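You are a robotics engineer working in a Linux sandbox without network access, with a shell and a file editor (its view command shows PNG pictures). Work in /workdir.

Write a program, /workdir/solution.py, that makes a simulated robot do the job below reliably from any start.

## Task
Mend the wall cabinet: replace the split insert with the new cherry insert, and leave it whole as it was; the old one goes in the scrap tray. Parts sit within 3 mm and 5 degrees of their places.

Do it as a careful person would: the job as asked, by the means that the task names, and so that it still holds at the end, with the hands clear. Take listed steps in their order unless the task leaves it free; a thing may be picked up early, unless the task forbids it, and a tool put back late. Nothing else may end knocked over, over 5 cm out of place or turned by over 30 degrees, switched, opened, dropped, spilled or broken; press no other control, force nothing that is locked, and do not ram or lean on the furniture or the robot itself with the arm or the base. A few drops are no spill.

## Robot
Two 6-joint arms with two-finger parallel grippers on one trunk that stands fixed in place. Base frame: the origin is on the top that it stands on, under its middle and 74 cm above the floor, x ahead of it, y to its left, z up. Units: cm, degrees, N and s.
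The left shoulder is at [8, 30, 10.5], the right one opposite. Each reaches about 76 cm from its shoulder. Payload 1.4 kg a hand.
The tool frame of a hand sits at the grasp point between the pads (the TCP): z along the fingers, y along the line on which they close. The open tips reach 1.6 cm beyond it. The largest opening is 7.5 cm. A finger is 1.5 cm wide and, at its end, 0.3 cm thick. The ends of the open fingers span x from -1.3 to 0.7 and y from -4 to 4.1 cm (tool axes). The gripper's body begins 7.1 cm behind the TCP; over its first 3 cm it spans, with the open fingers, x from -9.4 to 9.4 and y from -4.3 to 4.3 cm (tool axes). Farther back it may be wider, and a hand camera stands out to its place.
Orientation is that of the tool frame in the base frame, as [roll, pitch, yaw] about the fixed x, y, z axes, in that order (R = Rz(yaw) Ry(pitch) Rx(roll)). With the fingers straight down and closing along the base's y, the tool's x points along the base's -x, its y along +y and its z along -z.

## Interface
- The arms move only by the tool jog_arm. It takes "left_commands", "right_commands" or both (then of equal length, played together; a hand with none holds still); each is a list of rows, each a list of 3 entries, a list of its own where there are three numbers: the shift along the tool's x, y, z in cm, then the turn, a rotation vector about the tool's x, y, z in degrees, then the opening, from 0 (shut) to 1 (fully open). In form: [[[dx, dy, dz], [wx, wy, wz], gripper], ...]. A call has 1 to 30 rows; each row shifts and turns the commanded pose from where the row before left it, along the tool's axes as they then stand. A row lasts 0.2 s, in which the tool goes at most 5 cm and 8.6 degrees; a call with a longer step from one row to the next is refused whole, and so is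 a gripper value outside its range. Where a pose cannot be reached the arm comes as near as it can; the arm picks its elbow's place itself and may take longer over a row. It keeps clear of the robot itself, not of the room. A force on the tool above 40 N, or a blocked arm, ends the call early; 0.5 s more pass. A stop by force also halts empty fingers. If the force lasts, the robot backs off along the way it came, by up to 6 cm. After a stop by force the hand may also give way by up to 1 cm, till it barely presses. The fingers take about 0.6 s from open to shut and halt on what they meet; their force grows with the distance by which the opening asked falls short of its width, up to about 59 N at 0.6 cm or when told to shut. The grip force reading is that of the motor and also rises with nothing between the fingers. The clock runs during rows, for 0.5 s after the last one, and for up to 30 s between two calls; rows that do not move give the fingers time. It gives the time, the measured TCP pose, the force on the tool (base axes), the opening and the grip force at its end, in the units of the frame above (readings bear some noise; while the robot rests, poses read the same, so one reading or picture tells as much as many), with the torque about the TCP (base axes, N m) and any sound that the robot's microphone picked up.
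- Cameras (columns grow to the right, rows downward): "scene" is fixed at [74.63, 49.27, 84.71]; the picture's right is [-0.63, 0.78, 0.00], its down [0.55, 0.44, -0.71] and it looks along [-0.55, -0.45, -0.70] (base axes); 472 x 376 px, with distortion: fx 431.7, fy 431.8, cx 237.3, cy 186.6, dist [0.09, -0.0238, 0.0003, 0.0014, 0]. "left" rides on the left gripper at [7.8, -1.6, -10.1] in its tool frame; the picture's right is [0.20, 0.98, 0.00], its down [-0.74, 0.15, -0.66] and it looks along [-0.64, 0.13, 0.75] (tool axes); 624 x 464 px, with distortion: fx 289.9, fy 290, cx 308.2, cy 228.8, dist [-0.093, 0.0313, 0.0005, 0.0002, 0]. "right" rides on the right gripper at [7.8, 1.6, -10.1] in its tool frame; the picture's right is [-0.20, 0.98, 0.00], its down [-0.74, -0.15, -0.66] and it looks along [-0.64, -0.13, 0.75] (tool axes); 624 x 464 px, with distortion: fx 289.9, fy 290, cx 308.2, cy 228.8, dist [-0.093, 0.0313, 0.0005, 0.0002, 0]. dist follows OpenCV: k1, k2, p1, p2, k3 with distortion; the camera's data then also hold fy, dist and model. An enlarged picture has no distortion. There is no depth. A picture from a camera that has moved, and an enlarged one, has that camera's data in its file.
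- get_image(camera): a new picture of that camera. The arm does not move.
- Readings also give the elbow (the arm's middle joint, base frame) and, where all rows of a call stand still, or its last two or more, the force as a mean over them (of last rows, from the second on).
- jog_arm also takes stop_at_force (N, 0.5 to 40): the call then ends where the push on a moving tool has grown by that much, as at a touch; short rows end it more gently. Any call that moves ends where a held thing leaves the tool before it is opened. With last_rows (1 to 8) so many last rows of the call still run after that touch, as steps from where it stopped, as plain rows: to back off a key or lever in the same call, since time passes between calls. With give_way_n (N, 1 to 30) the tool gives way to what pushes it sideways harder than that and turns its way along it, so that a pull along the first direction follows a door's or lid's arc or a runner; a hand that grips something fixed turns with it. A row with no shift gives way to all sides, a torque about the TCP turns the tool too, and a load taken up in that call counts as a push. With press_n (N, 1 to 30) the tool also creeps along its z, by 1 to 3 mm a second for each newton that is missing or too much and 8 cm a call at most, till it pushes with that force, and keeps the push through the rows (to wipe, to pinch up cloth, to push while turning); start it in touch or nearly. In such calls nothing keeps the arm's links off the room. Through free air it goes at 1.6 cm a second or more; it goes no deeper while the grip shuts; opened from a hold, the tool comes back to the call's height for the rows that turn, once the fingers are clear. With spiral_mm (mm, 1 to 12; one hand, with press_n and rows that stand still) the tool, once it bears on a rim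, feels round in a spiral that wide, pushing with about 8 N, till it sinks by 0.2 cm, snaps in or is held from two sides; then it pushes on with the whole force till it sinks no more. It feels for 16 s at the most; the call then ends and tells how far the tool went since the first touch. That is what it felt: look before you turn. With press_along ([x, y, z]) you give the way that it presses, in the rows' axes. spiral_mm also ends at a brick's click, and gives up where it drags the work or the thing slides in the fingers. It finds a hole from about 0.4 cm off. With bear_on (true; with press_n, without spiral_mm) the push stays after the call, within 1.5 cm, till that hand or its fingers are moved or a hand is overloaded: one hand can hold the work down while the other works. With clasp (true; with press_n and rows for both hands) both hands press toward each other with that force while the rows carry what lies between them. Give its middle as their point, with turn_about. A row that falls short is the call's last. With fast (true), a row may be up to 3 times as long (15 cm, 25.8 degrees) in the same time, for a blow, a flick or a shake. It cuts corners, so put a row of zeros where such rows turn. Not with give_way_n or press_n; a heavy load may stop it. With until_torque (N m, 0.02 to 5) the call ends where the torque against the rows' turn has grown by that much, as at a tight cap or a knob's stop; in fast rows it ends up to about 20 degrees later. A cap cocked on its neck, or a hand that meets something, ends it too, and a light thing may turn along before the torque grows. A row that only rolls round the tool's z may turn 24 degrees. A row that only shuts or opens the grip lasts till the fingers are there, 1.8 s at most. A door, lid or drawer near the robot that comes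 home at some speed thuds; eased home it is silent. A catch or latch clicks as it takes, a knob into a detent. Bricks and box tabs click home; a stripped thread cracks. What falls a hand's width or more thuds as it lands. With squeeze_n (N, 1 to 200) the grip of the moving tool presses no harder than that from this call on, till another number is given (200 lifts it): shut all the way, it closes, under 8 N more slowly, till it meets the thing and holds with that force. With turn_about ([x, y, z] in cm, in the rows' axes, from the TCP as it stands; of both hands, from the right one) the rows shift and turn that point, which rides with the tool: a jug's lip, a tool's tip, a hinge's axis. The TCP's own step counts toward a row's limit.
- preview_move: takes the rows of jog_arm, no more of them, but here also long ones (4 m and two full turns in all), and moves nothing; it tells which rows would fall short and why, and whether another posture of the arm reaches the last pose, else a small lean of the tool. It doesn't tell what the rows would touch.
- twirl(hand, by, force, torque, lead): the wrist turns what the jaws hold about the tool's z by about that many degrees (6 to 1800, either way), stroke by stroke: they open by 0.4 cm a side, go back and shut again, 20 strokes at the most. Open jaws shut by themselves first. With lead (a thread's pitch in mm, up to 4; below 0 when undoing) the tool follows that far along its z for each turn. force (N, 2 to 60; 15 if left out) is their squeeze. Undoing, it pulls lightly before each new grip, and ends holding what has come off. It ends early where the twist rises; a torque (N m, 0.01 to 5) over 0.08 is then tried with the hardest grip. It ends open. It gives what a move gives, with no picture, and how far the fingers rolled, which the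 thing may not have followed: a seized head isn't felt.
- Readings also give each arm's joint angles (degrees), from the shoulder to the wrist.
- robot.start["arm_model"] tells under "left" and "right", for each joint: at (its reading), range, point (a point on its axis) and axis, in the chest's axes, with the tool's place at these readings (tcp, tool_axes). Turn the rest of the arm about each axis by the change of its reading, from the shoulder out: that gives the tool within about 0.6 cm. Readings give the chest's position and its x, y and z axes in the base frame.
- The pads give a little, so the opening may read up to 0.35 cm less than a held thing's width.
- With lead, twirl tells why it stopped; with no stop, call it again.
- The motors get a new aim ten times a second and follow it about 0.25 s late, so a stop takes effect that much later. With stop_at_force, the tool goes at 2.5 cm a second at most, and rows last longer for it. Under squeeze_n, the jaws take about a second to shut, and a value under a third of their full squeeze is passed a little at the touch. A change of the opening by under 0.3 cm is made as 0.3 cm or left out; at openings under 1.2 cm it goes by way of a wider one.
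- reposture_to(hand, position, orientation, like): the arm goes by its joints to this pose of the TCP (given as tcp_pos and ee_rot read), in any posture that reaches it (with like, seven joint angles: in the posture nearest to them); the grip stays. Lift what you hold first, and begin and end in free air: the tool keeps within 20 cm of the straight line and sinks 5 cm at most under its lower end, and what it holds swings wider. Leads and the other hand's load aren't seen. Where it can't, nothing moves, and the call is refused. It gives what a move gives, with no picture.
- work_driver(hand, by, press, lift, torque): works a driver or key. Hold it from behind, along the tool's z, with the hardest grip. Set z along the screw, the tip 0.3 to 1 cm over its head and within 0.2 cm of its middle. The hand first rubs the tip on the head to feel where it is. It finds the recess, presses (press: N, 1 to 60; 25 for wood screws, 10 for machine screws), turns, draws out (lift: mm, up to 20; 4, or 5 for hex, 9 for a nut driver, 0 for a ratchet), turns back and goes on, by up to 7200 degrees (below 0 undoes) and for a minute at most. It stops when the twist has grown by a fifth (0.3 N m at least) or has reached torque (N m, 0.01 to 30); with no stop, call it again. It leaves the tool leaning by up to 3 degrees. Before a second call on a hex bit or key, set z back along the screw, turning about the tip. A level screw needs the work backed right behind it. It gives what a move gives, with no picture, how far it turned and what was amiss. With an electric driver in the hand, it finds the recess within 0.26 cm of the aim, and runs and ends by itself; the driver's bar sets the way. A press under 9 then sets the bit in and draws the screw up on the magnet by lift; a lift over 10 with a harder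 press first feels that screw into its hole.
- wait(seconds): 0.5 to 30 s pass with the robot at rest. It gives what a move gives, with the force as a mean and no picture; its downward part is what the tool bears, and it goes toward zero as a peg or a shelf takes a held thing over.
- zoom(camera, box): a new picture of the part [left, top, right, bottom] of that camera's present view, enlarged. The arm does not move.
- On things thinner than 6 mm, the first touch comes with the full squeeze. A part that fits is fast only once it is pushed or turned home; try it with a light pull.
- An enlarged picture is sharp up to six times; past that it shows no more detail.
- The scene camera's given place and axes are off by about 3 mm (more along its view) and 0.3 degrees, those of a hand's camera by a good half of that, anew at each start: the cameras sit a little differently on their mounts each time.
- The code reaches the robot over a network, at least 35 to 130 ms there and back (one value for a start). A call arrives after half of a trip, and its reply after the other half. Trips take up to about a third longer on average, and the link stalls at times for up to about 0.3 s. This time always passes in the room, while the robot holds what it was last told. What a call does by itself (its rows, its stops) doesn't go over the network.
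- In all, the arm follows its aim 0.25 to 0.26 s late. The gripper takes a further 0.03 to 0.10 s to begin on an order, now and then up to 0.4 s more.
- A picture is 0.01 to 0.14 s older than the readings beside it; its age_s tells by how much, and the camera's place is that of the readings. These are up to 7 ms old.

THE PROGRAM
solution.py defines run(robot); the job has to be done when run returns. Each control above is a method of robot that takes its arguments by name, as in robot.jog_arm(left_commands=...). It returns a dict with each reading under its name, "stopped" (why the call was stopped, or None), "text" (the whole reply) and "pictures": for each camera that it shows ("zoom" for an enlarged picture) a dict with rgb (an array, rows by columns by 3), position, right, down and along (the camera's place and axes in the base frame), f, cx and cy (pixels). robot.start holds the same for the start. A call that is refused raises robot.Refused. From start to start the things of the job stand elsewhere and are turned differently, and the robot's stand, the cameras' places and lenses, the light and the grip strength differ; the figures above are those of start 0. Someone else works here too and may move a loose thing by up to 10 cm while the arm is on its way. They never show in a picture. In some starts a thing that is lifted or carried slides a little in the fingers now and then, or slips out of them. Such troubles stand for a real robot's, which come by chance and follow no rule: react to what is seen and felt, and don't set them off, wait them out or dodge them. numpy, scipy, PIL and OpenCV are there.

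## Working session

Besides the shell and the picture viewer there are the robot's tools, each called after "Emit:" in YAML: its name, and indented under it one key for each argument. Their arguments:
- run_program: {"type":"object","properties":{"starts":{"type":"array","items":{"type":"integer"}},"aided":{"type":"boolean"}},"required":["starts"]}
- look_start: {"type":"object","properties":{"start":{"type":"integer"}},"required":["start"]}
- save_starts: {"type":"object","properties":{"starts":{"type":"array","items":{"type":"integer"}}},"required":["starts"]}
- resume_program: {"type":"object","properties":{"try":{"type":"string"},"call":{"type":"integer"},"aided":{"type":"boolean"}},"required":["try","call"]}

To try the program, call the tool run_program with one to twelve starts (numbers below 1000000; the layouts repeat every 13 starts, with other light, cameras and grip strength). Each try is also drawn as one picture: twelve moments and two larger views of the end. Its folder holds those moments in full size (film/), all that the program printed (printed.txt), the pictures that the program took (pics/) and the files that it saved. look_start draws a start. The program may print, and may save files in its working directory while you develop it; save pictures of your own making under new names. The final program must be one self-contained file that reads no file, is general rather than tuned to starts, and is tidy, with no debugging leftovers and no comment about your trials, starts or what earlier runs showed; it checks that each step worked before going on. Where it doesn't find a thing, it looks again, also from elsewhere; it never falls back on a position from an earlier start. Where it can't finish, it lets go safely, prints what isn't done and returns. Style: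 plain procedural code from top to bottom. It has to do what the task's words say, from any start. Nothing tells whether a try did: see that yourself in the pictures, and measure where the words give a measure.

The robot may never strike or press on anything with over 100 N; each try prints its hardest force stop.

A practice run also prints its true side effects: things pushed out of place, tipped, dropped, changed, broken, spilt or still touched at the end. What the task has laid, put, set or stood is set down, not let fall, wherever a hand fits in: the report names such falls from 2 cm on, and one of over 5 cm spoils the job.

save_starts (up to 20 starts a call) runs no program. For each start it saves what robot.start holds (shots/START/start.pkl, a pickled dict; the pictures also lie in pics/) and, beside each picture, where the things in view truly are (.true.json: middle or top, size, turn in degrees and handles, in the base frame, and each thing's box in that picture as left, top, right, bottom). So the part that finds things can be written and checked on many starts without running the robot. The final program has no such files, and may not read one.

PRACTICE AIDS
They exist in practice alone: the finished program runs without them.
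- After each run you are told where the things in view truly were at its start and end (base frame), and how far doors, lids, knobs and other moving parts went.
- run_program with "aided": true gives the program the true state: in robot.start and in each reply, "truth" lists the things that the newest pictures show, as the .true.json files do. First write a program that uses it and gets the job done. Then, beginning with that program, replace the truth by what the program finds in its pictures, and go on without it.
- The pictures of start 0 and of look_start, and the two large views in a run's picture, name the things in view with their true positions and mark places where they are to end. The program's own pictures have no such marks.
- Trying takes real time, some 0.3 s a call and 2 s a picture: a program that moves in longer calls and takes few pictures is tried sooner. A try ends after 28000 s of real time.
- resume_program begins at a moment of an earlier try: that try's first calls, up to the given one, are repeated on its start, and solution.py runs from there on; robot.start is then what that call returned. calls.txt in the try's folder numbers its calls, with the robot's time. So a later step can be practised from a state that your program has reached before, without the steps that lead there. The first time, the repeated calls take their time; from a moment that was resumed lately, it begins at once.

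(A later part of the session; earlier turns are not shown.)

```bash
cd /workdir; cat > solution.py <<'E'
def run(robot):
    for box in ([160,0,300,150],[165,10,235,80],[215,25,295,100],[160,50,235,120],[205,65,285,145],[130,105,295,250],[140,125,200,185],[220,150,290,215],[270,230,390,350],[75,125,150,185]):
        r=robot.zoom(camera='scene',box=box)
        print(r['text'])
        print({k:(v if k!='rgb' else v.shape) for k,v in r['pictures']['zoom'].items()})
    r=robot.get_image(camera='left')
    print(r['text'], r.keys())
    r=robot.jog_arm(left_commands=[[[0,0,-3],[0,0,0],1]])
    print(r['text'], r.keys(), r['pictures'].keys())
    r=robot.preview_move(left_commands=[[[0,0,-30],[0,0,0],1]])
    print(r)
E
```

```text
(no output)
```

Emit:
run_program:
  starts: [0]
  aided: true

```text
start 0: the program ran to its end; ended at 2 s after 13 calls; force stops 0; side effects: none; picture: runs/002_start0/film.png
truly, at the start (base frame, cm): wall cabinet carcass middle [18.6, -2.9, 10.7], turned 97.0 degrees; long rail middle [23.2, -2.4, 2.2], turned 97.0 degrees; long rail middle [23.2, -2.4, 19.6], turned 97.0 degrees; tenoned rail middle [23.2, -2.4, 10.9], turned 97.0 degrees; long stile middle [24.8, -15.5, 10.9], turned -83.0 degrees; short muntin middle [23.2, -2.4, 6.6], turned 97.0 degrees; long stile middle [21.6, 10.7, 10.9], turned 97.0 degrees; short muntin middle [23.2, -2.4, 15.2], turned 97.0 degrees; cherry insert middle [24.0, -8.9, 6.5], turned 97.0 degrees; cherry insert middle [22.4, 4.1, 6.5], turned 97.0 degrees; cherry insert middle [24.0, -8.9, 15.1], turned 97.0 degrees; cherry insert middle [29.0, 22.2, 3.7], turned 90.0 degrees; cabinet top board middle [18.6, -2.9, 22.4], turned 97.0 degrees; split insert middle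 [22.4, 4.1, 15.1], turned 97.0 degrees; scrap tray top [21.7, 36.5, 0.4], turned 90.0 degrees; scrap tray middle [21.7, 36.5, 1.1], turned 90.0 degrees
truly, at the end (base frame, cm): wall cabinet carcass middle [18.6, -2.9, 10.7], turned 97.0 degrees; long rail middle [23.2, -2.4, 2.2], turned 97.0 degrees; long rail middle [23.2, -2.4, 19.6], turned 97.0 degrees; tenoned rail middle [23.2, -2.4, 10.9], turned 97.0 degrees; long stile middle [24.8, -15.5, 10.9], turned -83.0 degrees; short muntin middle [23.2, -2.4, 6.6], turned 97.0 degrees; long stile middle [21.6, 10.7, 10.9], turned 97.0 degrees; short muntin middle [23.2, -2.4, 15.2], turned 97.0 degrees; cherry insert middle [24.0, -8.9, 6.5], turned 97.0 degrees; cherry insert middle [22.4, 4.1, 6.5], turned 97.0 degrees; cherry insert middle [24.0, -8.9, 15.1], turned 97.0 degrees; cherry insert middle [29.0, 22.2, 3.7], turned 90.0 degrees; cabinet top board middle [18.6, -2.9, 22.4], turned 97.0 degrees; split insert middle [22.4, 4.1, 15.1], turned 97.0 degrees; scrap tray top [21.7, 36.5, 0.4], turned 90.0 degrees; scrap tray middle [21.7, 36.5, 1.1], turned 90.0 degrees
']) dict_keys([])
{'stopped': None, 'text': 'left hand would fall short: row 1 (row 1: joint 4 at its end (1 is at the shoulder); short by 29.9 cm and 0.0 degrees; no clear posture reaches the last pose from here)', 'left hand would fall short': 'row 1 (row 1: joint 4 at its end (1 is at the shoulder); short by 29.9 cm and 0.0 degrees; no clear posture reaches the last pose from here)', 'truth': [{'name': 'wall cabinet carcass', 'centre': [18.6, -2.9, 10.7], 'size': [32.0, 12.0, 21.3], 'yaw': 97.0, 'tilt': 0, 'foot_top_z': [0.0, 21.3]}, {'name': 'long rail', 'centre': [23.2, -2.4, 2.2], 'size': [29.2, 1.2, 3.0], 'yaw': 97.0, 'tilt': 0,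 'foot_top_z': [0.7, 3.7]}, {'name': 'long rail', 'centre': [23.2, -2.4, 19.6], 'size': [29.2, 1.2, 3.0], 'yaw': 97.0, 'tilt': 180, 'foot_top_z': [18.1, 21.1]}, {'name': 'tenoned rail', 'centre': [23.2, -2.4, 10.9], 'size': [24.7, 1.2, 2.8], 'yaw': 97.0, 'tilt': 0, 'foot_top_z': [9.5, 12.3]}, {'name': 'long stile', 'centre': [24.8, -15.5, 10.9], 'size': [2.8, 1.2, 16.6], 'yaw': -83.0, 'tilt': 0, 'foot_top_z': [2.6, 19.2]}, {'name': 'short muntin', 'centre': [23.2, -2.4, 6.6], 'size': [2.6, 1.2, 8.0], 'yaw': 97.0, 'tilt': 0, 'foot_top_z': [2.6, 10.6]}, {'name': 'long stile', 'centre': [21.6, 10.7, 10.9], 'size': [2.8, 1.2, 16.6], 'yaw': 97.0, 'tilt': 0, 'foot_top_z': [2.6, 19.2]}, {'name': 'short muntin', 'centre': [23.2, -2.4, 15.2], 'size': [2.6, 1.2, 8.0], 'yaw': 97.0, 'tilt': 0, 'foot_top_z': [11.2, 19.2]}, {'name': 'cherry insert', 'centre': [24.0, -8.9, 6.5], 'size': [11.5, 0.4, 6.9], 'yaw': 97.0, 'tilt': 0, 'foot_top_z': [3.1, 10.0]}, {'name': 'cherry insert', 'centre': [22.4, 4.1, 6.5], 'size': [11.5, 0.4, 6.9], 'yaw': 97.0, 'tilt': 0, 'foot_top_z': [3.1, 10.0]}, {'name': 'cherry insert', 'centre': [24.0, -8.9, 15.1], 'size': [11.5, 0.4, 6.9], 'yaw': 97.0, 'tilt': 0, 'foot_top_z': [11.7, 18.6]}, {'name': 'cherry insert', 'centre': [29.0, 22.2, 3.7], 'size': [11.5, 0.4, 6.9], 'yaw': 90.0, 'tilt': 0, 'foot_top_z': [0.3, 7.2]}, {'name': 'cabinet top board', 'centre': [18.6, -2.9, 22.4], 'size': [32.0, 12.0, 3.8], 'yaw': 97.0, 'tilt': 0, 'foot_top_z': [20.5, 24.3]}, {'name': 'split insert', 'centre': [22.4, 4.1, 15.1], 'size': [11.5, 0.4, 6.9], 'yaw': 97.0, 'tilt': 0, 'foot_top_z': [11.7, 18.6]}, {'name': 'scrap tray', 'top': [21.7, 36.5, 0.4], 'size': [8.9, 14.4], 'yaw': 90.0}, {'name': 'scrap tray', 'centre': [21.7, 36.5, 1.1], 'size': [9.5, 15.0, 2.2], 'yaw': 90.0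, 'tilt': 0, 'foot_top_z': [0.0, 2.2]}], 'pictures': {}}
```

```bash
cd /workdir; ls -R runs | head -60; head -c 3000 runs/002_start0/printed.txt; cat runs/002_start0/calls.txt
```

```text
runs:
002_start0

runs/002_start0:
calls.txt
film
film.png
pics
printed.txt
solution.py

runs/002_start0/film:
00_0s.png
01_0s.png
02_0s.png
03_0s.png
04_0s.png
05_0s.png
06_2s.png
07_2s.png
08_2s.png
09_2s.png
10_2s.png
11_2s.png

runs/002_start0/pics:
000_left.json
000_left.png
000_right.json
000_right.png
000_scene.json
000_scene.png
001_zoom.json
001_zoom.png
002_zoom.json
002_zoom.png
003_zoom.json
003_zoom.png
004_zoom.json
004_zoom.png
005_zoom.json
005_zoom.png
006_zoom.json
006_zoom.png
007_zoom.json
007_zoom.png
008_zoom.json
008_zoom.png
009_zoom.json
009_zoom.png
010_zoom.json
010_zoom.png
011_left.json
011_left.png
2.56 times; it has an f, cx and cy of its own
{'position': array([74.63, 49.27, 84.71]), 'right': array([-0.6277,  0.7784,  0.    ]), 'down': array([ 0.5482,  0.4421, -0.71  ]), 'along': array([-0.5527, -0.4457, -0.7042]), 'f': 1103.2, 'cx': 254.5, 'cy': 469.5, 'age_s': 0.044, 'rgb': (376, 472, 3)}
5.50 times; it has an f, cx and cy of its own
{'position': array([74.63, 49.27, 84.71]), 'right': array([-0.6277,  0.7784,  0.    ]), 'down': array([ 0.5482,  0.4421, -0.71  ]), 'along': array([-0.5527, -0.4457, -0.7042]), 'f': 2376.5, 'cx': 440.1, 'cy': 958.7, 'age_s': 0.047, 'rgb': (376, 472, 3)}
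5.12 times; it has an f, cx and cy of its own
{'position': array([74.63, 49.27, 84.71]), 'right': array([-0.6277,  0.7784,  0.    ]), 'down': array([ 0.5482,  0.4421, -0.71  ]), 'along': array([-0.5527, -0.4457, -0.7042]), 'f': 2208.8, 'cx': 146.2, 'cy': 817.1, 'age_s': 0.051, 'rgb': (376, 472, 3)}
5.44 times; it has an f, cx and cy of its own
{'position': array([74.63, 49.27, 84.71]), 'right': array([-0.6277,  0.7784,  0.    ]), 'down': array([ 0.5482,  0.4421, -0.71  ]), 'along': array([-0.5527, -0.4457, -0.7042]), 'f': 2349.1, 'cx': 451.6, 'cy': 736.9, 'age_s': 0.065, 'rgb': (376, 472, 3)}
4.75 times; it has an f, cx and cy of its own
{'position': array([74.63, 49.27, 84.71]), 'right': array([-0.6277,  0.7784,  0.    ]), 'down': array([ 0.5482,  0.4421, -0.71  ]), 'along': array([-0.5527, -0.4457, -0.7042]), 'f': 2050.6, 'cx': 199.5, 'cy': 573.5, 'age_s': 0.068, 'rgb': (376, 472, 3)}
2.60 times; it has an f, cx and cy of its own
{'position': array([74.63, 49.27, 84.71]), 'right': array([-0.6277,  0.7784,  0.    ]), 'down': array([ 0.5482,  0.4421, -0.71  ]), 'along': array([-0.5527, -0.4457, -0.7042]), 'f': 1123.9, 'cx': 300.0, 'cy': 211.6, 'age_s': 0.072, 'rgb': (376, 472, 3)}
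6.28 times; it has an f, cx and cy of its own
{'position': array([74.63, 49.27, 84.71]), 'right': array([-0.6277,  0.7784,  0.    ]), 'down': array([ 0.5482,  0.4421, -0.71  ]), 'along': array([-0.5527, -0.4457, -0.7042]), 'f': 2712.3, 'cx': 657.4, 'cy': 386.3, 'age_s': 0.076, 'rgb': (376, 472, 3)}
5.80 times; it has an f, cx and cy of its own
{'position': array([74.63, 49.27, 84.71]), 'right': array([-0.6277,  0.7784,  0.    ]), 'down': array([ 0.5482,  0.4421, -0.71  ]), 'along': array([-0.5527, -0.4457, -0.7042]), 'f': 2502.2, 'cx': 133.6, 'cy': 211.9, 'age_s': 0.089, 'rgb': (376, 472, 3)}
3.18 times; it has an f, cx and cy of its own
{'position': array([74.63, 49.27, 84.71]), 'right': array([-0.6277,  0.7784,  0.    ]), 'down': array([ 0.5482,  0.4421, -0.71  ]), 'along': array([-0.5527, -0.4457, -0.7042]), 'f': 1371.8, 'cx': -54.8, 'cy': -136.1, 'age_s': 0.103, 'rgb': (376, 472, 3)}
6.30 times; it has an f, cx and cy of its own
{'position': array([74.63, 49.27, 84.71]), 'right': array([-0.6277,  0.7784,  0.    ]), 'down': array([ 0.5482,  0.4421, -0.71  ]), 'along': array([-0.5527, -0.4457, -0.7042]), 'f': 2719.6, 'cx': 1015.7, 'cy': 386.3, 'age_s': 0.106, 'rgb': (376, 472, 3)1 0.1 s zoom
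2 0.1 s zoom
3 0.2 s zoom
4 0.3 s zoom
5 0.3 s zoom
6 0.4 s zoom
7 0.5 s zoom
8 0.6 s zoom
9 0.7 s zoom
10 0.7 s zoom
11 0.8 s get_image
12 1.6 s jog_arm
13 1.7 s preview_move
```

View /workdir/runs/002_start0/film.png

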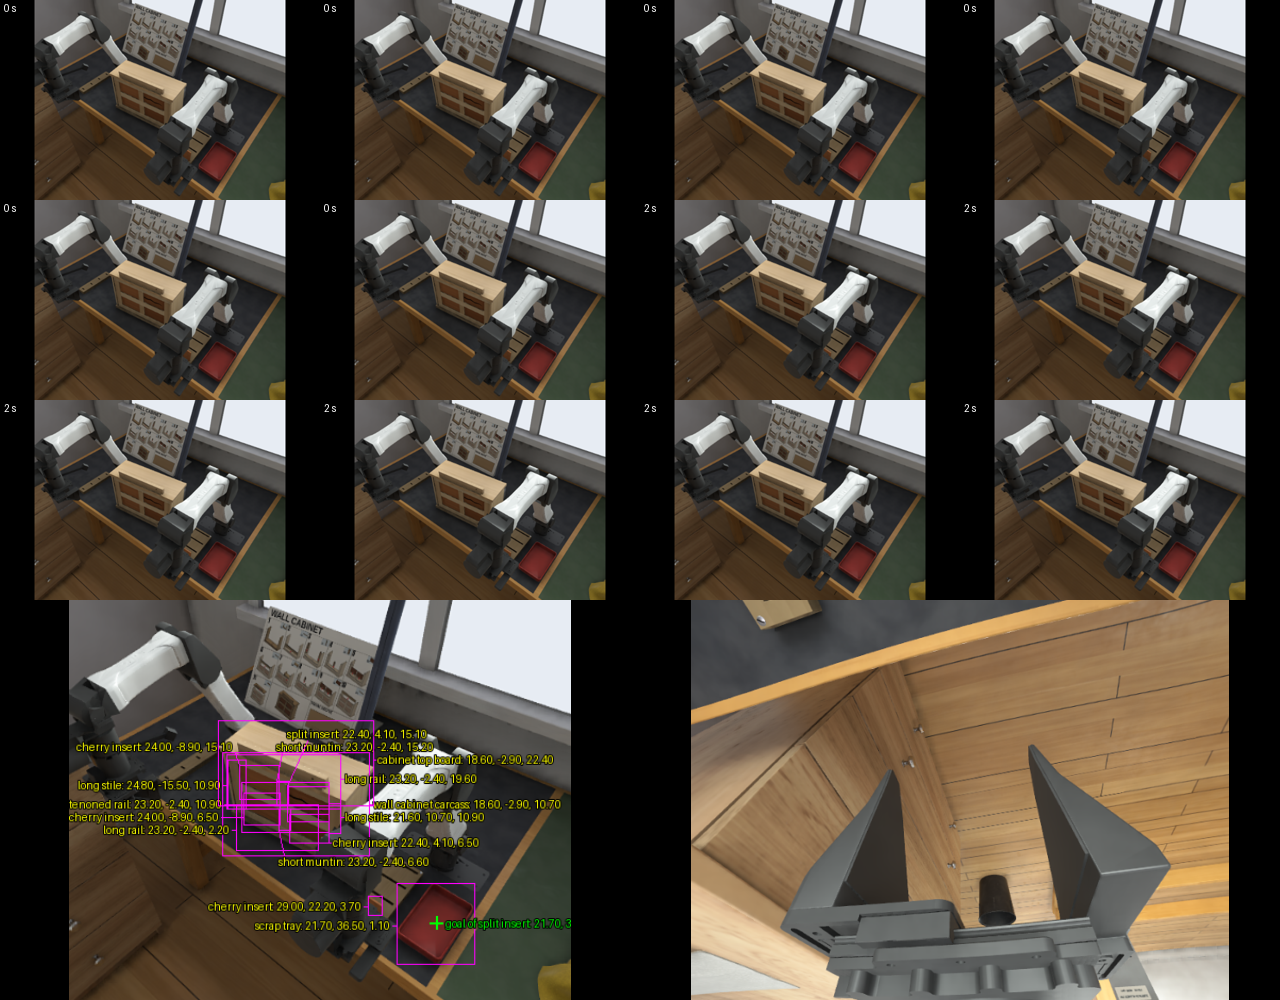

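```bash
cd /workdir; cat > mont.py <<'E'
import sys,cv2,numpy as np
def mont(files,out,cols,scale=1.0,label=True):
    ims=[]
    for f in files:
        im=cv2.imread(f) if isinstance(f,str) else f
        im=cv2.resize(im,None,fx=scale,fy=scale,interpolation=cv2.INTER_CUBIC if scale>1 else cv2.INTER_AREA)
        if label and isinstance(f,str): cv2.putText(im,'/'.join(f.split('/')[-3::2]),(3,14),0,0.5,(0,255,255),1)
        ims.append(im)
    H=max(i.shape[0] for i in ims);W=max(i.shape[1] for i in ims)
    rows=(len(ims)+cols-1)//cols
    o=np.zeros((rows*H,cols*W,3),np.uint8)
    for k,i in enumerate(ims): o[k//cols*H:k//cols*H+i.shape[0],k%cols*W:k%cols*W+i.shape[1]]=i
    cv2.imwrite(out,o)
if __name__=='__main__':
    mont(sys.argv[4:],sys.argv[1],int(sys.argv[2]),float(sys.argv[3]))
E
python3 mont.py v/a.png 2 1.7 runs/002_start0/pics/00[2-5]_zoom.png; python3 mont.py v/b.png 2 1.7 runs/002_start0/pics/00[6-9]_zoom.png; grep -A30 -n "^t:" runs/002_start0/printed.txt | cut -c1-300 | head -60
```

```text
22:t: 1.6
23-left_tcp_pos: [39.61, 29.63, 14.89]
24-left_ee_rot: [-179.7, -0.6, 180.0]
25-left_contact_force: [-5.6, 0.5, -1.8]
26-left_wrist_torque: [0.0, -0.04, 0.0]
27-left_finger_gap: 7.49
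28-left_gripper_force: 0.2
29-left_joint angles: [0.4, 25.7, 0.0, 67.6, 87.3, 89.7, 0.4]
30-left_elbow: [19.51, 29.91, 34.31]
31-right_tcp_pos: [39.64, -29.66, 12.21]
32-right_ee_rot: [179.7, -1.5, 180.0]
33-right_contact_force: [-0.2, 0.0, -0.2]
34-right_wrist_torque: [-0.02, 0.0, -0.03]
35-right_finger_gap: 7.49
36-right_gripper_force: 0.0
37-right_joint angles: [0.4, 25.8, 0.0, 73.7, 81.9, 89.7, 0.4]
38-right_elbow: [19.51, -29.89, 34.29]
39-left joints allow a turn about the tool's z of: [120.0, -120.0]
40-chest position: [0.01, 0.01, 10.5]
41-chest axes: [[1.0, 0.0, 0.0], [0.0, 1.0, 0.0], [0.0, 0.0, 1.0]] dict_keys(['stopped', 'text', 't', 'left_tcp_pos', 'left_ee_rot', 'left_contact_force', 'left_wrist_torque', 'left_finger_gap', 'left_gripper_force', 'left_joint angles', 'left_elbow', 'right_tcp_pos', 'right_ee_rot', 'right_contact_
42-{'stopped': None, 'text': 'left hand would fall short: row 1 (row 1: joint 4 at its end (1 is at the shoulder); short by 29.9 cm and 0.0 degrees; no clear posture reaches the last pose from here)', 'left hand would fall short': 'row 1 (row 1: joint 4 at its end (1 is at the shoulder); short by 29
```

View /workdir/v/a.png

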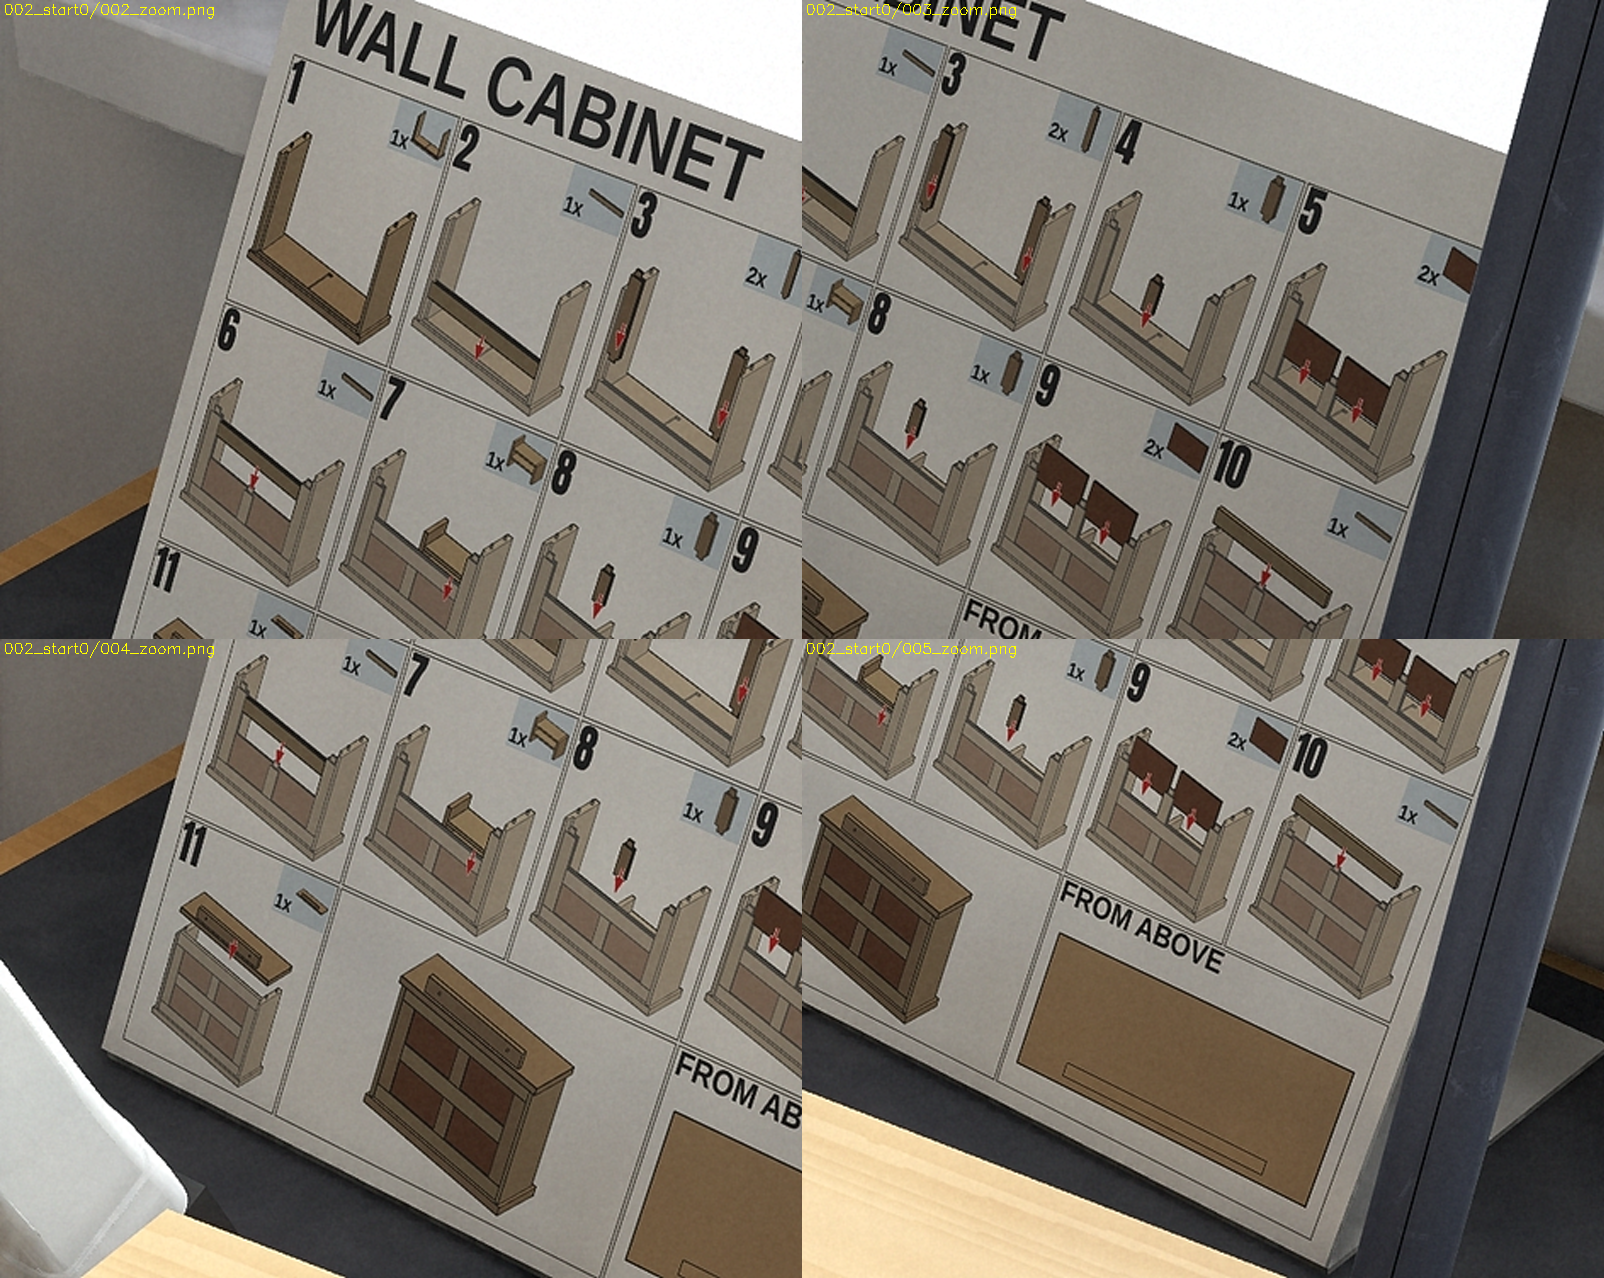

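View /workdir/v/b.png

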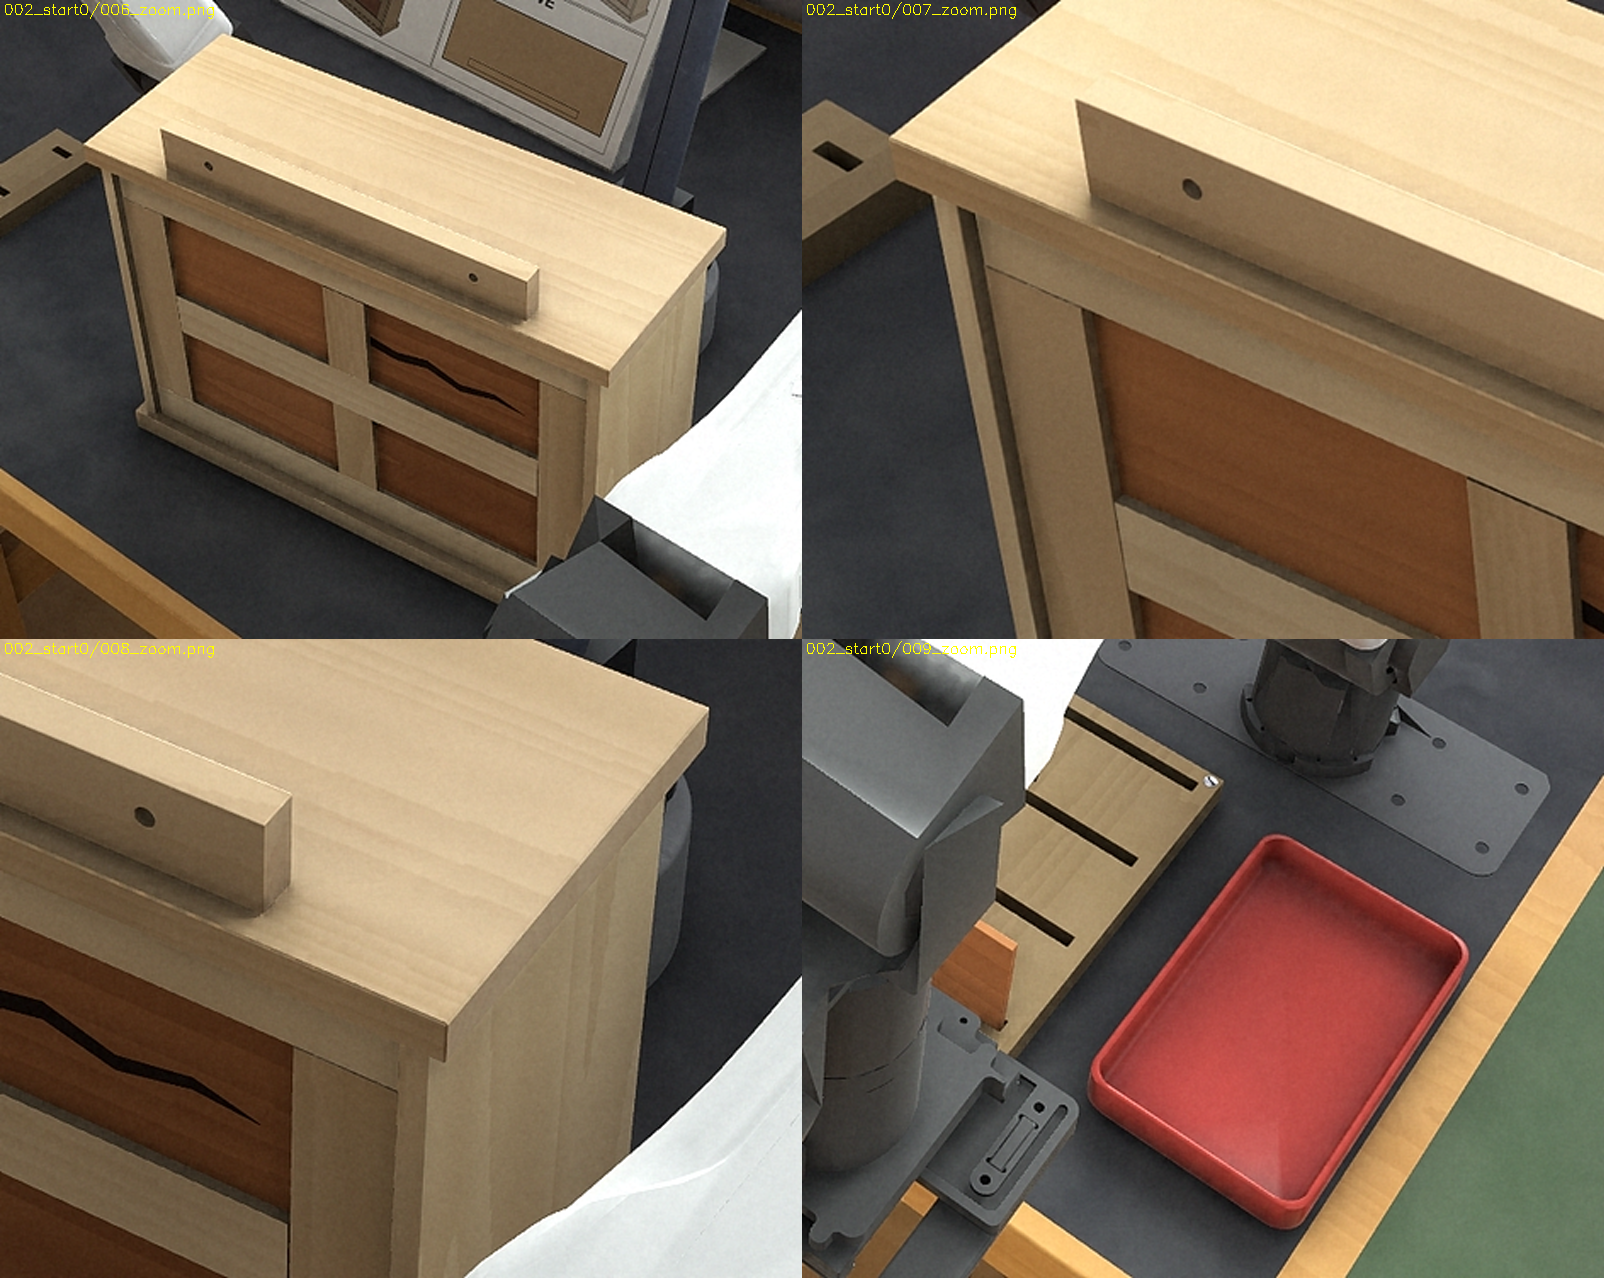

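```bash
cd /workdir; cat > kin.py <<'E'
import numpy as np, pickle
from scipy.spatial.transform import Rotation as Rot
IDX=[0,1,3,4,5,6]
def T_(R,p):
    T=np.eye(4);T[:3,:3]=R;T[:3,3]=p;return T
class Arm:
    def __init__(s,start,hand):
        m=start['arm_model'][hand]; c=np.array(start['chest position'])
        s.at=np.array(m['at'])[IDX]; s.rng=np.array(m['range'])[IDX]
        s.pt=np.array(m['point'])[IDX]+c; s.ax=np.array(m['axis'])[IDX]; s.ax/=np.linalg.norm(s.ax,axis=1)[:,None]
        R=np.array(m['tool_axes']).T
        s.T0=T_(Rot.from_matrix(R).as_matrix(),np.array(m['tcp'])+c)
    def fk(s,q,full=False):
        T=np.eye(4);P=[];A=[]
        for i in range(6):
            P.append(T[:3,:3]@s.pt[i]+T[:3,3]);A.append(T[:3,:3]@s.ax[i])
            R=Rot.from_rotvec(s.ax[i]*np.radians(q[i]-s.at[i])).as_matrix()
            T=T@T_(R,s.pt[i]-R@s.pt[i])
        T=T@s.T0
        return (T,np.array(P),np.array(A)) if full else T
    def ik(s,T,q=None):
        q=s.at.copy() if q is None else np.array(q,float)
        for it in range(60):
            F,P,A=s.fk(q,True)
            e=np.r_[T[:3,3]-F[:3,3],20*Rot.from_matrix(T[:3,:3]@F[:3,:3].T).as_rotvec()]
            if np.linalg.norm(e)<1e-3:break
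            J=np.vstack([np.cross(A,F[:3,3]-P).T,20*A.T])
            d=np.degrees(np.linalg.solve(J.T@J+0.5*np.eye(6),J.T@e))
            q=q+d*min(1,20/np.abs(d).max())
        return q,np.linalg.norm(e),np.min(np.minimum(q-s.rng[:,0],s.rng[:,1]-q))
def grip_R(hand,yaw,tilt):
    """closing across the face; fingers lean by tilt along the face, pointing away from the own side"""
    u=np.array([np.cos(np.radians(yaw)),np.sin(np.radians(yaw)),0.])*(1 if hand=='left' else -1)
    t=np.radians(tilt);z=np.array([0,0,-1.])*np.cos(t)-u*np.sin(t);x=u*np.cos(t)+np.array([0,0,-1.])*np.sin(t)
    return np.c_[x,np.cross(z,x),z]
LAY=[(18.6,-2.9,97),(16.2,-1,83),(20.1,-3.5,92),(17.7,-3.8,81),(17.6,-2,86),(17.3,.6,102),(17.8,-7.3,104),(16.4,2.3,73),(17.7,-.5,67),(17.5,-2.2,107),(15.9,-4.3,91),(15.8,2.7,79),(18.3,-3.2,88)]
def cab(l):
    a=np.radians(l[2]);u=np.array([np.cos(a),np.sin(a),0]);n=np.array([u[1],-u[0],0])
    return T_(np.c_[n,u,[0,0,1]],[l[0],l[1],0])
E
cat > /tmp/k.py <<'E'
import sys;sys.path.insert(0,'/workdir')
from kin import *
np.set_printoptions(precision=1,suppress=True,linewidth=200)
st=pickle.load(open('shots/0/start.pkl','rb'))
A={h:Arm(st,h) for h in('left','right')}
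print(A['left'].fk([0.4,25.7,67.6,87.3,89.7,0.4]))
for hand,u,z,name in(('right',0,23.3,'board'),('right',0,28,'board up'),('left',0,23.3,'board'),('left',0,28,'board up'),('left',6.5,17.5,'ins'),('left',6.5,27,'ins up'),('left',-6.5,27,'ins2 up')):
    print(hand,name)
    for tilt in(0,10,15,20,25,30,35,40,45):
        r=[]
        for l in LAY:
            C=cab(l);T=T_(grip_R(hand,l[2],tilt),(C@[4.6,u,z,1])[:3])
            q,e,m=A[hand].ik(T); r.append(m if e<.01 else -99)
        print('  ',tilt,np.array(r),q)
for s in range(13):
    p=pickle.load(open(f'shots/{s}/start.pkl','rb'));print(s,p['left_tcp_pos'],p['right_tcp_pos'],p['arm_model']['left']['point'][0],p['chest position'],p['pictures']['left']['f'],p['pictures']['left']['rgb'].shape)
E
python3 /tmp/k.py
```

```text
[[-1.  -0.  -0.  39.6]
 [-0.   1.  -0.  29.7]
 [ 0.  -0.  -1.  14.9]
 [ 0.   0.   0.   1. ]]
right board
   0 [-21.5 -21.8 -21.7 -18.1 -21.5 -99.  -15.4 -99.  -22.2 -22.4 -17.  -99.  -20. ] [ 61.2  26.9  45.  108.   90.  -26.8]
   10 [ -9.5  -7.5  -9.3  -6.1  -7.9 -13.8  -7.8 -10.   -6.9 -11.   -6.3 -11.2  -7.7] [ 58.9  16.4  59.2  95.7  85.2 -28.7]
   15 [-4.1 -1.  -3.8 -0.4 -1.7 -6.9 -4.1 -2.  -0.  -6.  -1.1 -2.9 -2. ] [ 57.6  11.6  65.5  90.   82.5 -29.6]
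   20 [ 1.1  5.2  1.6  5.2  4.2 -0.7 -0.6  5.4  6.6 -1.3  4.   4.7  3.6] [ 56.1   7.   71.4  84.4  79.6 -30.3]
   25 [ 6.2 11.3  6.8 10.7 10.   5.1  2.9 12.5 13.1  3.3  9.  11.8  9. ] [ 54.6   2.7  77.1  79.   76.5 -30.9]
   30 [11.2 17.3 11.9 16.2 15.8 10.8  6.2 19.4 19.4  7.8 14.  18.7 14.4] [ 52.9  -1.5  82.7  73.6  73.3 -31.3]
   35 [16.1 23.4 17.  21.8 21.5 16.3  9.5 26.2 25.8 12.3 19.  25.6 19.8] [ 51.1  -5.5  88.1  68.2  69.9 -31.6]
   40 [21.1 29.4 22.1 27.3 27.3 21.9 12.6 32.9 32.1 16.7 24.1 32.3 25.2] [ 49.3  -9.4  93.4  62.8  66.3 -31.6]
   45 [26.2 35.5 27.4 33.  33.2 27.6 15.8 39.7 38.5 21.2 29.2 39.1 30.8] [ 47.3 -13.1  98.7  57.2  62.5 -31.3]
right board up
   0 [-99.  -99.  -99.  -99.  -99.  -99.  -34.8 -99.  -99.  -99.  -99.  -99.  -99. ] [ 61.3  29.1  32.3 117.1  90.2 -26.8]
   10 [-99.  -99.  -99.  -23.4 -99.  -99.  -23.3 -99.  -31.6 -99.  -22.6 -99.  -28.5] [ 58.9  29.8  24.9 116.5  85.2 -28.7]
   15 [-22.6 -17.8 -22.2 -15.4 -18.7 -99.  -18.5 -99.  -16.5 -27.7 -15.7 -99.  -18.4] [ 57.6  20.9  39.7 106.4  82.5 -29.6]
   20 [-14.5  -9.3 -14.   -8.4 -10.5 -22.5 -14.1 -10.9  -7.7 -18.2  -9.4 -12.7 -10.9] [ 56.1  14.6  49.4  98.9  79.6 -30.3]
   25 [ -7.9  -1.9  -7.2  -1.9  -3.3 -11.2 -10.   -1.5   0.1 -11.6  -3.5  -2.7  -4.2] [ 54.6   9.1  57.4  92.2  76.5 -30.9]
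   30 [-1.9  5.1 -1.   4.4  3.4 -3.5 -6.1  6.7  7.4 -5.9  2.1  5.8  2.1] [ 52.9   4.2  64.6  85.9  73.3 -31.3]
   35 [ 3.9 11.8  4.9 10.5  9.8  3.3 -2.4 14.4 14.4 -0.5  7.7 13.5  8.1] [ 51.1  -0.5  71.3  79.9  69.9 -31.6]
   40 [ 9.4 18.4 10.6 16.5 16.1  9.7  1.2 21.7 21.3  4.6 13.2 21.  14.1] [ 49.3  -4.8  77.7  73.9  66.3 -31.6]
   45 [15.  24.9 16.3 22.6 22.4 16.   4.7 29.  28.1  9.6 18.8 28.3 20. ] [ 47.3  -8.9  83.8  68.   62.5 -31.3]
left board
   0 [-99.  -99.  -99.  -99.  -99.  -23.5 -99.  -21.1 -99.  -99.  -99.  -19.6 -99. ] [ 66.2  53.5  -0.5 126.1  90.1 -25.9]
   10 [-16.3 -12.3 -99.  -99.  -15.3  -7.8 -99.  -10.1 -16.9 -10.7 -19.1  -8.5 -21.4] [ 64.2  39.5  22.3 109.4  85.4 -27.4]
   15 [ -6.2  -5.1 -11.  -12.2  -6.8  -1.  -16.5  -5.2 -10.6  -2.5  -7.4  -3.3  -9. ] [ 63.1  28.8  41.   97.   82.8 -28. ]
   20 [ 2.1  1.4 -1.4 -3.1  0.6  5.5 -1.2 -0.4 -5.1  5.   1.2  1.8 -0.5] [ 62.   22.1  51.9  88.5  80.1 -28.5]
   25 [ 9.6  7.6  6.6  4.4  7.3 11.9  8.6  4.2 -0.  12.2  9.   6.7  6.9] [ 60.7  16.4  60.8  81.1  77.3 -28.8]
   30 [16.7 13.7 14.  11.3 13.8 18.1 17.2  8.7  4.8 19.2 16.2 11.5 13.9] [ 59.5  11.4  68.6  74.1  74.4 -28.9]
   35 [23.7 19.6 21.1 18.  20.2 24.4 25.3 13.2  9.5 26.  23.3 16.4 20.7] [ 58.1   6.7  75.8  67.3  71.3 -28.8]
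   40 [30.6 25.6 28.1 24.6 26.5 30.6 33.2 17.7 14.1 32.8 30.3 21.3 27.4] [ 56.7   2.4  82.6  60.6  68.2 -28.5]
   45 [37.5 31.7 35.1 31.2 33.  36.9 40.9 22.3 18.8 39.7 37.3 26.2 34.2] [ 55.2  -1.6  89.1  53.8  64.9 -27.9]
left board up
   0 [-99 -99 -99 -99 -99 -99 -99 -99 -99 -99 -99 -99 -99] [ 66.3  33.3  31.8 111.3  90.3 -26.1]
   10 [-99.  -99.  -99.  -99.  -99.  -99.  -99.  -99.  -99.  -99.  -99.  -29.7 -99. ] [ 64.3  48.   -3.5 124.6  85.4 -27.4]
   15 [-99.  -99.  -99.  -99.  -99.  -18.6 -99.  -24.2 -99.  -99.  -99.  -20.  -99. ] [ 63.1  45.7  -1.  121.2  82.8 -28. ]
   20 [-99.  -17.2 -99.  -99.  -99.   -9.3 -99.  -16.4 -99.  -11.9 -99.  -13.  -99. ] [ 62.   45.   -2.5 119.2  80.1 -28.4]
   25 [ -6.8  -7.7 -15.3 -99.   -9.3  -1.4 -99.  -10.2 -20.3  -2.1  -8.4  -6.9 -11.9] [ 60.7  27.8  30.6  99.9  77.3 -28.8]
   30 [  2.7   0.1  -1.6  -5.1  -0.4   5.8   1.2  -4.6 -11.5   6.3   1.9  -1.1  -1.1] [ 59.5  19.1  45.9  89.1  74.4 -28.9]
   35 [11.   7.1  7.5  3.9  7.3 12.8 11.8  0.7 -4.9 14.1 10.4  4.4  7.4] [ 58.1  12.7  56.5  80.6  71.3 -28.8]
   40 [18.8 13.8 15.7 11.8 14.5 19.6 20.9  5.8  0.9 21.5 18.3  9.8 15.2] [ 56.7   7.4  65.4  72.8  68.2 -28.5]
   45 [26.3 20.4 23.5 19.2 21.6 26.3 29.4 10.9  6.3 28.9 26.  15.2 22.6] [ 55.2   2.6  73.4  65.4  64.9 -27.9]
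left ins
   0 [-1.8 -0.7 -3.4 -3.5 -1.6  0.6 -4.9  0.3 -1.8 -0.4 -2.3  0.7 -2.6] [ 61.5  20.3  69.1  90.6  90.  -30.5]
   10 [8.6 7.8 7.1 6.  7.6 9.6 7.9 6.3 4.3 9.9 8.3 7.3 7.3] [ 58.9  11.8  79.1  80.7  84.6 -32.7]
   15 [13.8 12.  12.2 10.7 12.1 14.2 14.1  9.2  7.2 15.1 13.5 10.5 12.2] [ 57.5   7.7  84.   75.8  81.6 -33.6]
   20 [18.9 16.1 17.3 15.2 16.6 18.8 20.3 11.9 10.  20.3 18.7 13.6 17. ] [ 55.9   3.8  88.8  71.   78.4 -34.4]
   25 [24.  20.2 22.4 19.8 21.  23.4 26.4 14.5 12.6 25.5 23.9 16.6 21.8] [ 54.2   0.   93.5  66.2  75.  -35.1]
   30 [29.2 24.2 27.4 24.3 25.4 28.  32.6 17.1 15.2 30.7 29.1 19.5 26.6] [ 52.3  -3.6  98.2  61.4  71.4 -35.7]
   35 [34.4 28.3 32.6 28.8 29.9 32.6 38.8 19.5 17.6 36.  34.4 22.4 31.4] [ 50.4  -7.  102.8  56.6  67.6 -36. ]
   40 [39.8 32.5 37.8 33.5 34.5 37.3 45.  21.7 20.  41.4 39.7 25.2 36.4] [ 48.4 -10.3 107.5  51.6  63.7 -36.1]
   45 [45.2 36.8 43.3 38.3 39.2 42.1 51.4 23.9 22.2 46.8 45.3 27.9 41.6] [ 46.3 -13.5 112.1  46.4  59.6 -35.9]
left ins up
   0 [-99.  -32.2 -99.  -99.  -99.  -26.5 -99.  -27.4 -99.  -30.7 -99.  -25.8 -99. ] [ 61.6  45.4   1.6 132.6  90.  -30.5]
   10 [-19.5 -19.  -25.2 -28.2 -20.6 -15.  -30.5 -19.4 -26.6 -15.9 -20.7 -17.5 -22.9] [ 58.9  25.9  34.8 110.9  84.6 -32.7]
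   15 [-12.3 -13.5 -16.  -18.5 -14.2  -9.4 -14.6 -15.8 -21.5  -9.4 -13.  -13.6 -15.2] [ 57.5  19.3  45.  103.2  81.6 -33.6]
   20 [ -5.7  -8.3  -8.7 -11.5  -8.4  -4.   -5.7 -12.3 -17.2  -3.1  -6.2  -9.8  -8.6] [ 55.9  13.8  53.2  96.6  78.4 -34.5]
   25 [  0.6  -3.3  -2.2  -5.4  -2.9   1.3   2.1  -9.  -13.3   3.    0.1  -6.2  -2.5] [ 54.2   8.8  60.4  90.5  75.  -35.1]
   30 [ 6.6  1.5  3.9  0.2  2.4  6.6  9.4 -6.  -9.8  9.   6.3 -2.7  3.3] [ 52.3   4.3  67.   84.7  71.4 -35.7]
   35 [12.5  6.2  9.9  5.7  7.6 11.9 16.5 -3.1 -6.6 15.  12.3  0.6  8.9] [ 50.4   0.   73.2  79.1  67.6 -36. ]
   40 [18.5 10.9 15.8 11.  12.7 17.2 23.4 -0.4 -3.6 20.9 18.3  3.8 14.5] [ 48.4  -4.   79.2  73.5  63.7 -36.1]
   45 [24.4 15.7 21.8 16.4 17.9 22.5 30.3  2.2 -0.7 26.9 24.3  6.9 20.1] [ 46.3  -7.8  85.   67.9  59.6 -35.9]
left ins2 up
   0 [-99 -99 -99 -99 -99 -99 -99 -99 -99 -99 -99 -99 -99] [ 69.8  36.8  32.4 103.7  90.5 -22.8]
   10 [-99 -99 -99 -99 -99 -99 -99 -99 -99 -99 -99 -99 -99] [ 68.2  52.5  -3.1 117.9  86.1 -23.5]
   15 [-99 -99 -99 -99 -99 -99 -99 -99 -99 -99 -99 -99 -99] [ 67.3  50.4  -0.7 114.5  83.8 -23.9]
   20 [-99.  -99.  -99.  -99.  -99.  -99.  -99.  -99.  -99.  -99.  -99.  -18.9 -99. ] [ 66.4  48.2   1.8 110.5  81.5 -24.1]
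   25 [-99.  -99.  -99.  -99.  -99.   -5.1 -99.  -10.5 -99.  -99.  -99.   -6.6 -99. ] [ 65.5  45.9   4.4 106.3  79.1 -24.2]
   30 [ -6.3  -1.6 -99.  -99.   -6.    5.7 -99.   -1.5 -16.3   3.1 -99.    1.9 -99. ] [ 64.6  37.   20.6  94.9  76.7 -24.1]
   35 [ 9.5  8.8  3.7  0.8  7.4 14.8  0.4  6.1 -1.5 14.   8.2  9.4  5.5] [ 63.6  27.3  38.6  82.5  74.2 -23.9]
   40 [19.9 17.6 16.  13.1 17.1 23.1 18.1 13.1  7.1 23.3 19.1 16.5 16.5] [ 62.5  19.5  52.9  71.5  71.6 -23.4]
   45 [29.1 25.8 25.9 22.8 25.9 31.1 29.2 19.9 14.7 32.  28.5 23.5 25.9] [ 61.5  13.5  63.7  62.1  69.  -22.6]
0 [39.65, 29.63, 11.67] [39.64, -29.68, 12.21] [6.0, 30.0, -4.09] [0.01, 0.01, 10.5] 289.9 (464, 624, 3)
1 [39.72, 29.66, 11.68] [39.73, -29.69, 12.18] [6.0, 30.0, -4.09] [0.0, -0.01, 10.5] 289.9 (464, 624, 3)
2 [39.23, 29.67, 11.78] [39.68, -29.68, 12.22] [6.0, 30.0, -4.09] [-0.01, 0.01, 10.51] 289.9 (464, 624, 3)
3 [39.69, 29.7, 11.65] [39.66, -29.68, 12.22] [6.0, 30.0, -4.09] [-0.0, -0.0, 10.49] 289.9 (464, 624, 3)
4 [39.67, 29.64, 11.75] [39.65, -29.66, 12.25] [6.0, 30.0, -4.09] [-0.0, 0.0, 10.5] 289.9 (464, 624, 3)
5 [39.66, 29.64, 11.68] [39.87, -29.63, 12.23] [6.0, 30.0, -4.09] [0.0, 0.01, 10.5] 289.9 (464, 624, 3)
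6 [39.6, 29.68, 11.6] [39.77, -29.62, 12.09] [6.0, 30.0, -4.09] [0.0, -0.01, 10.49] 289.9 (464, 624, 3)
7 [39.62, 29.67, 12.49] [39.67, -29.65, 12.91] [6.0, 30.0, -4.09] [0.0, 0.0, 10.49] 289.9 (464, 624, 3)
8 [39.7, 29.67, 11.78] [39.52, -29.64, 12.35] [6.0, 30.0, -4.09] [-0.0, -0.01, 10.51] 289.9 (464, 624, 3)
9 [39.64, 29.67, 12.4] [39.56, -29.66, 12.8] [6.0, 30.0, -4.09] [-0.01, -0.0, 10.5] 289.9 (464, 624, 3)
10 [39.63, 29.69, 11.84] [39.71, -29.67, 12.4] [6.0, 30.0, -4.09] [0.01, 0.01, 10.51] 289.9 (464, 624, 3)
11 [39.55, 29.64, 10.98] [39.84, -29.6, 12.38] [6.0, 30.0, -4.09] [0.01, -0.01, 10.52] 289.9 (464, 624, 3)
12 [39.59, 29.64, 11.76] [39.63, -29.66, 12.27] [6.0, 30.0, -4.09] [0.01, 0.0, 10.49] 289.9 (464, 624, 3)
```

```bash
cd /workdir; cat > solution.py <<'E'
import numpy as np
def run(robot):
    def show(r,h='right'):
        print(r['t'],r['stopped'],r[h+'_tcp_pos'],r[h+'_ee_rot'],r[h+'_contact_force'],r[h+'_joint angles'],r[h+'_finger_gap'])
    show(robot.start)
    robot.zoom(camera='scene',box=[240,90,440,300])
    for i in range(4):
        show(robot.jog_arm(right_commands=[[[0,0,0],[0,0,0],1]]))
    for i in range(10):
        show(robot.jog_arm(right_commands=[[[0,0,-.1],[0,0,0],1]]))
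    for i in range(10):
        show(robot.jog_arm(right_commands=[[[0,0,.1],[0,0,0],1]]))
    for i in range(10):
        show(robot.jog_arm(right_commands=[[[0,.1,0],[0,0,0],1]]))
    for i in range(10):
        show(robot.jog_arm(right_commands=[[[0,-.1,0],[0,0,0],1]]))
    for i in range(10):
        show(robot.jog_arm(right_commands=[[[.1,0,0],[0,0,0],1]]))
    for i in range(10):
        show(robot.jog_arm(right_commands=[[[-.1,0,0],[0,0,0],1]]))
    show(robot.jog_arm(right_commands=[[[0,0,-.4],[0,0,8],1]]*5))
    robot.zoom(camera='scene',box=[240,90,440,300])
    show(robot.jog_arm(right_commands=[[[0,0,0],[0,0,-8],1]]*10))
    robot.zoom(camera='scene',box=[240,90,440,300])
    show(robot.jog_arm(right_commands=[[[0,0,0],[0,0,-8],0]]*2))
    robot.zoom(camera='scene',box=[240,90,440,300])
    robot.get_image(camera='right')
E
```

```text
(no output)
```

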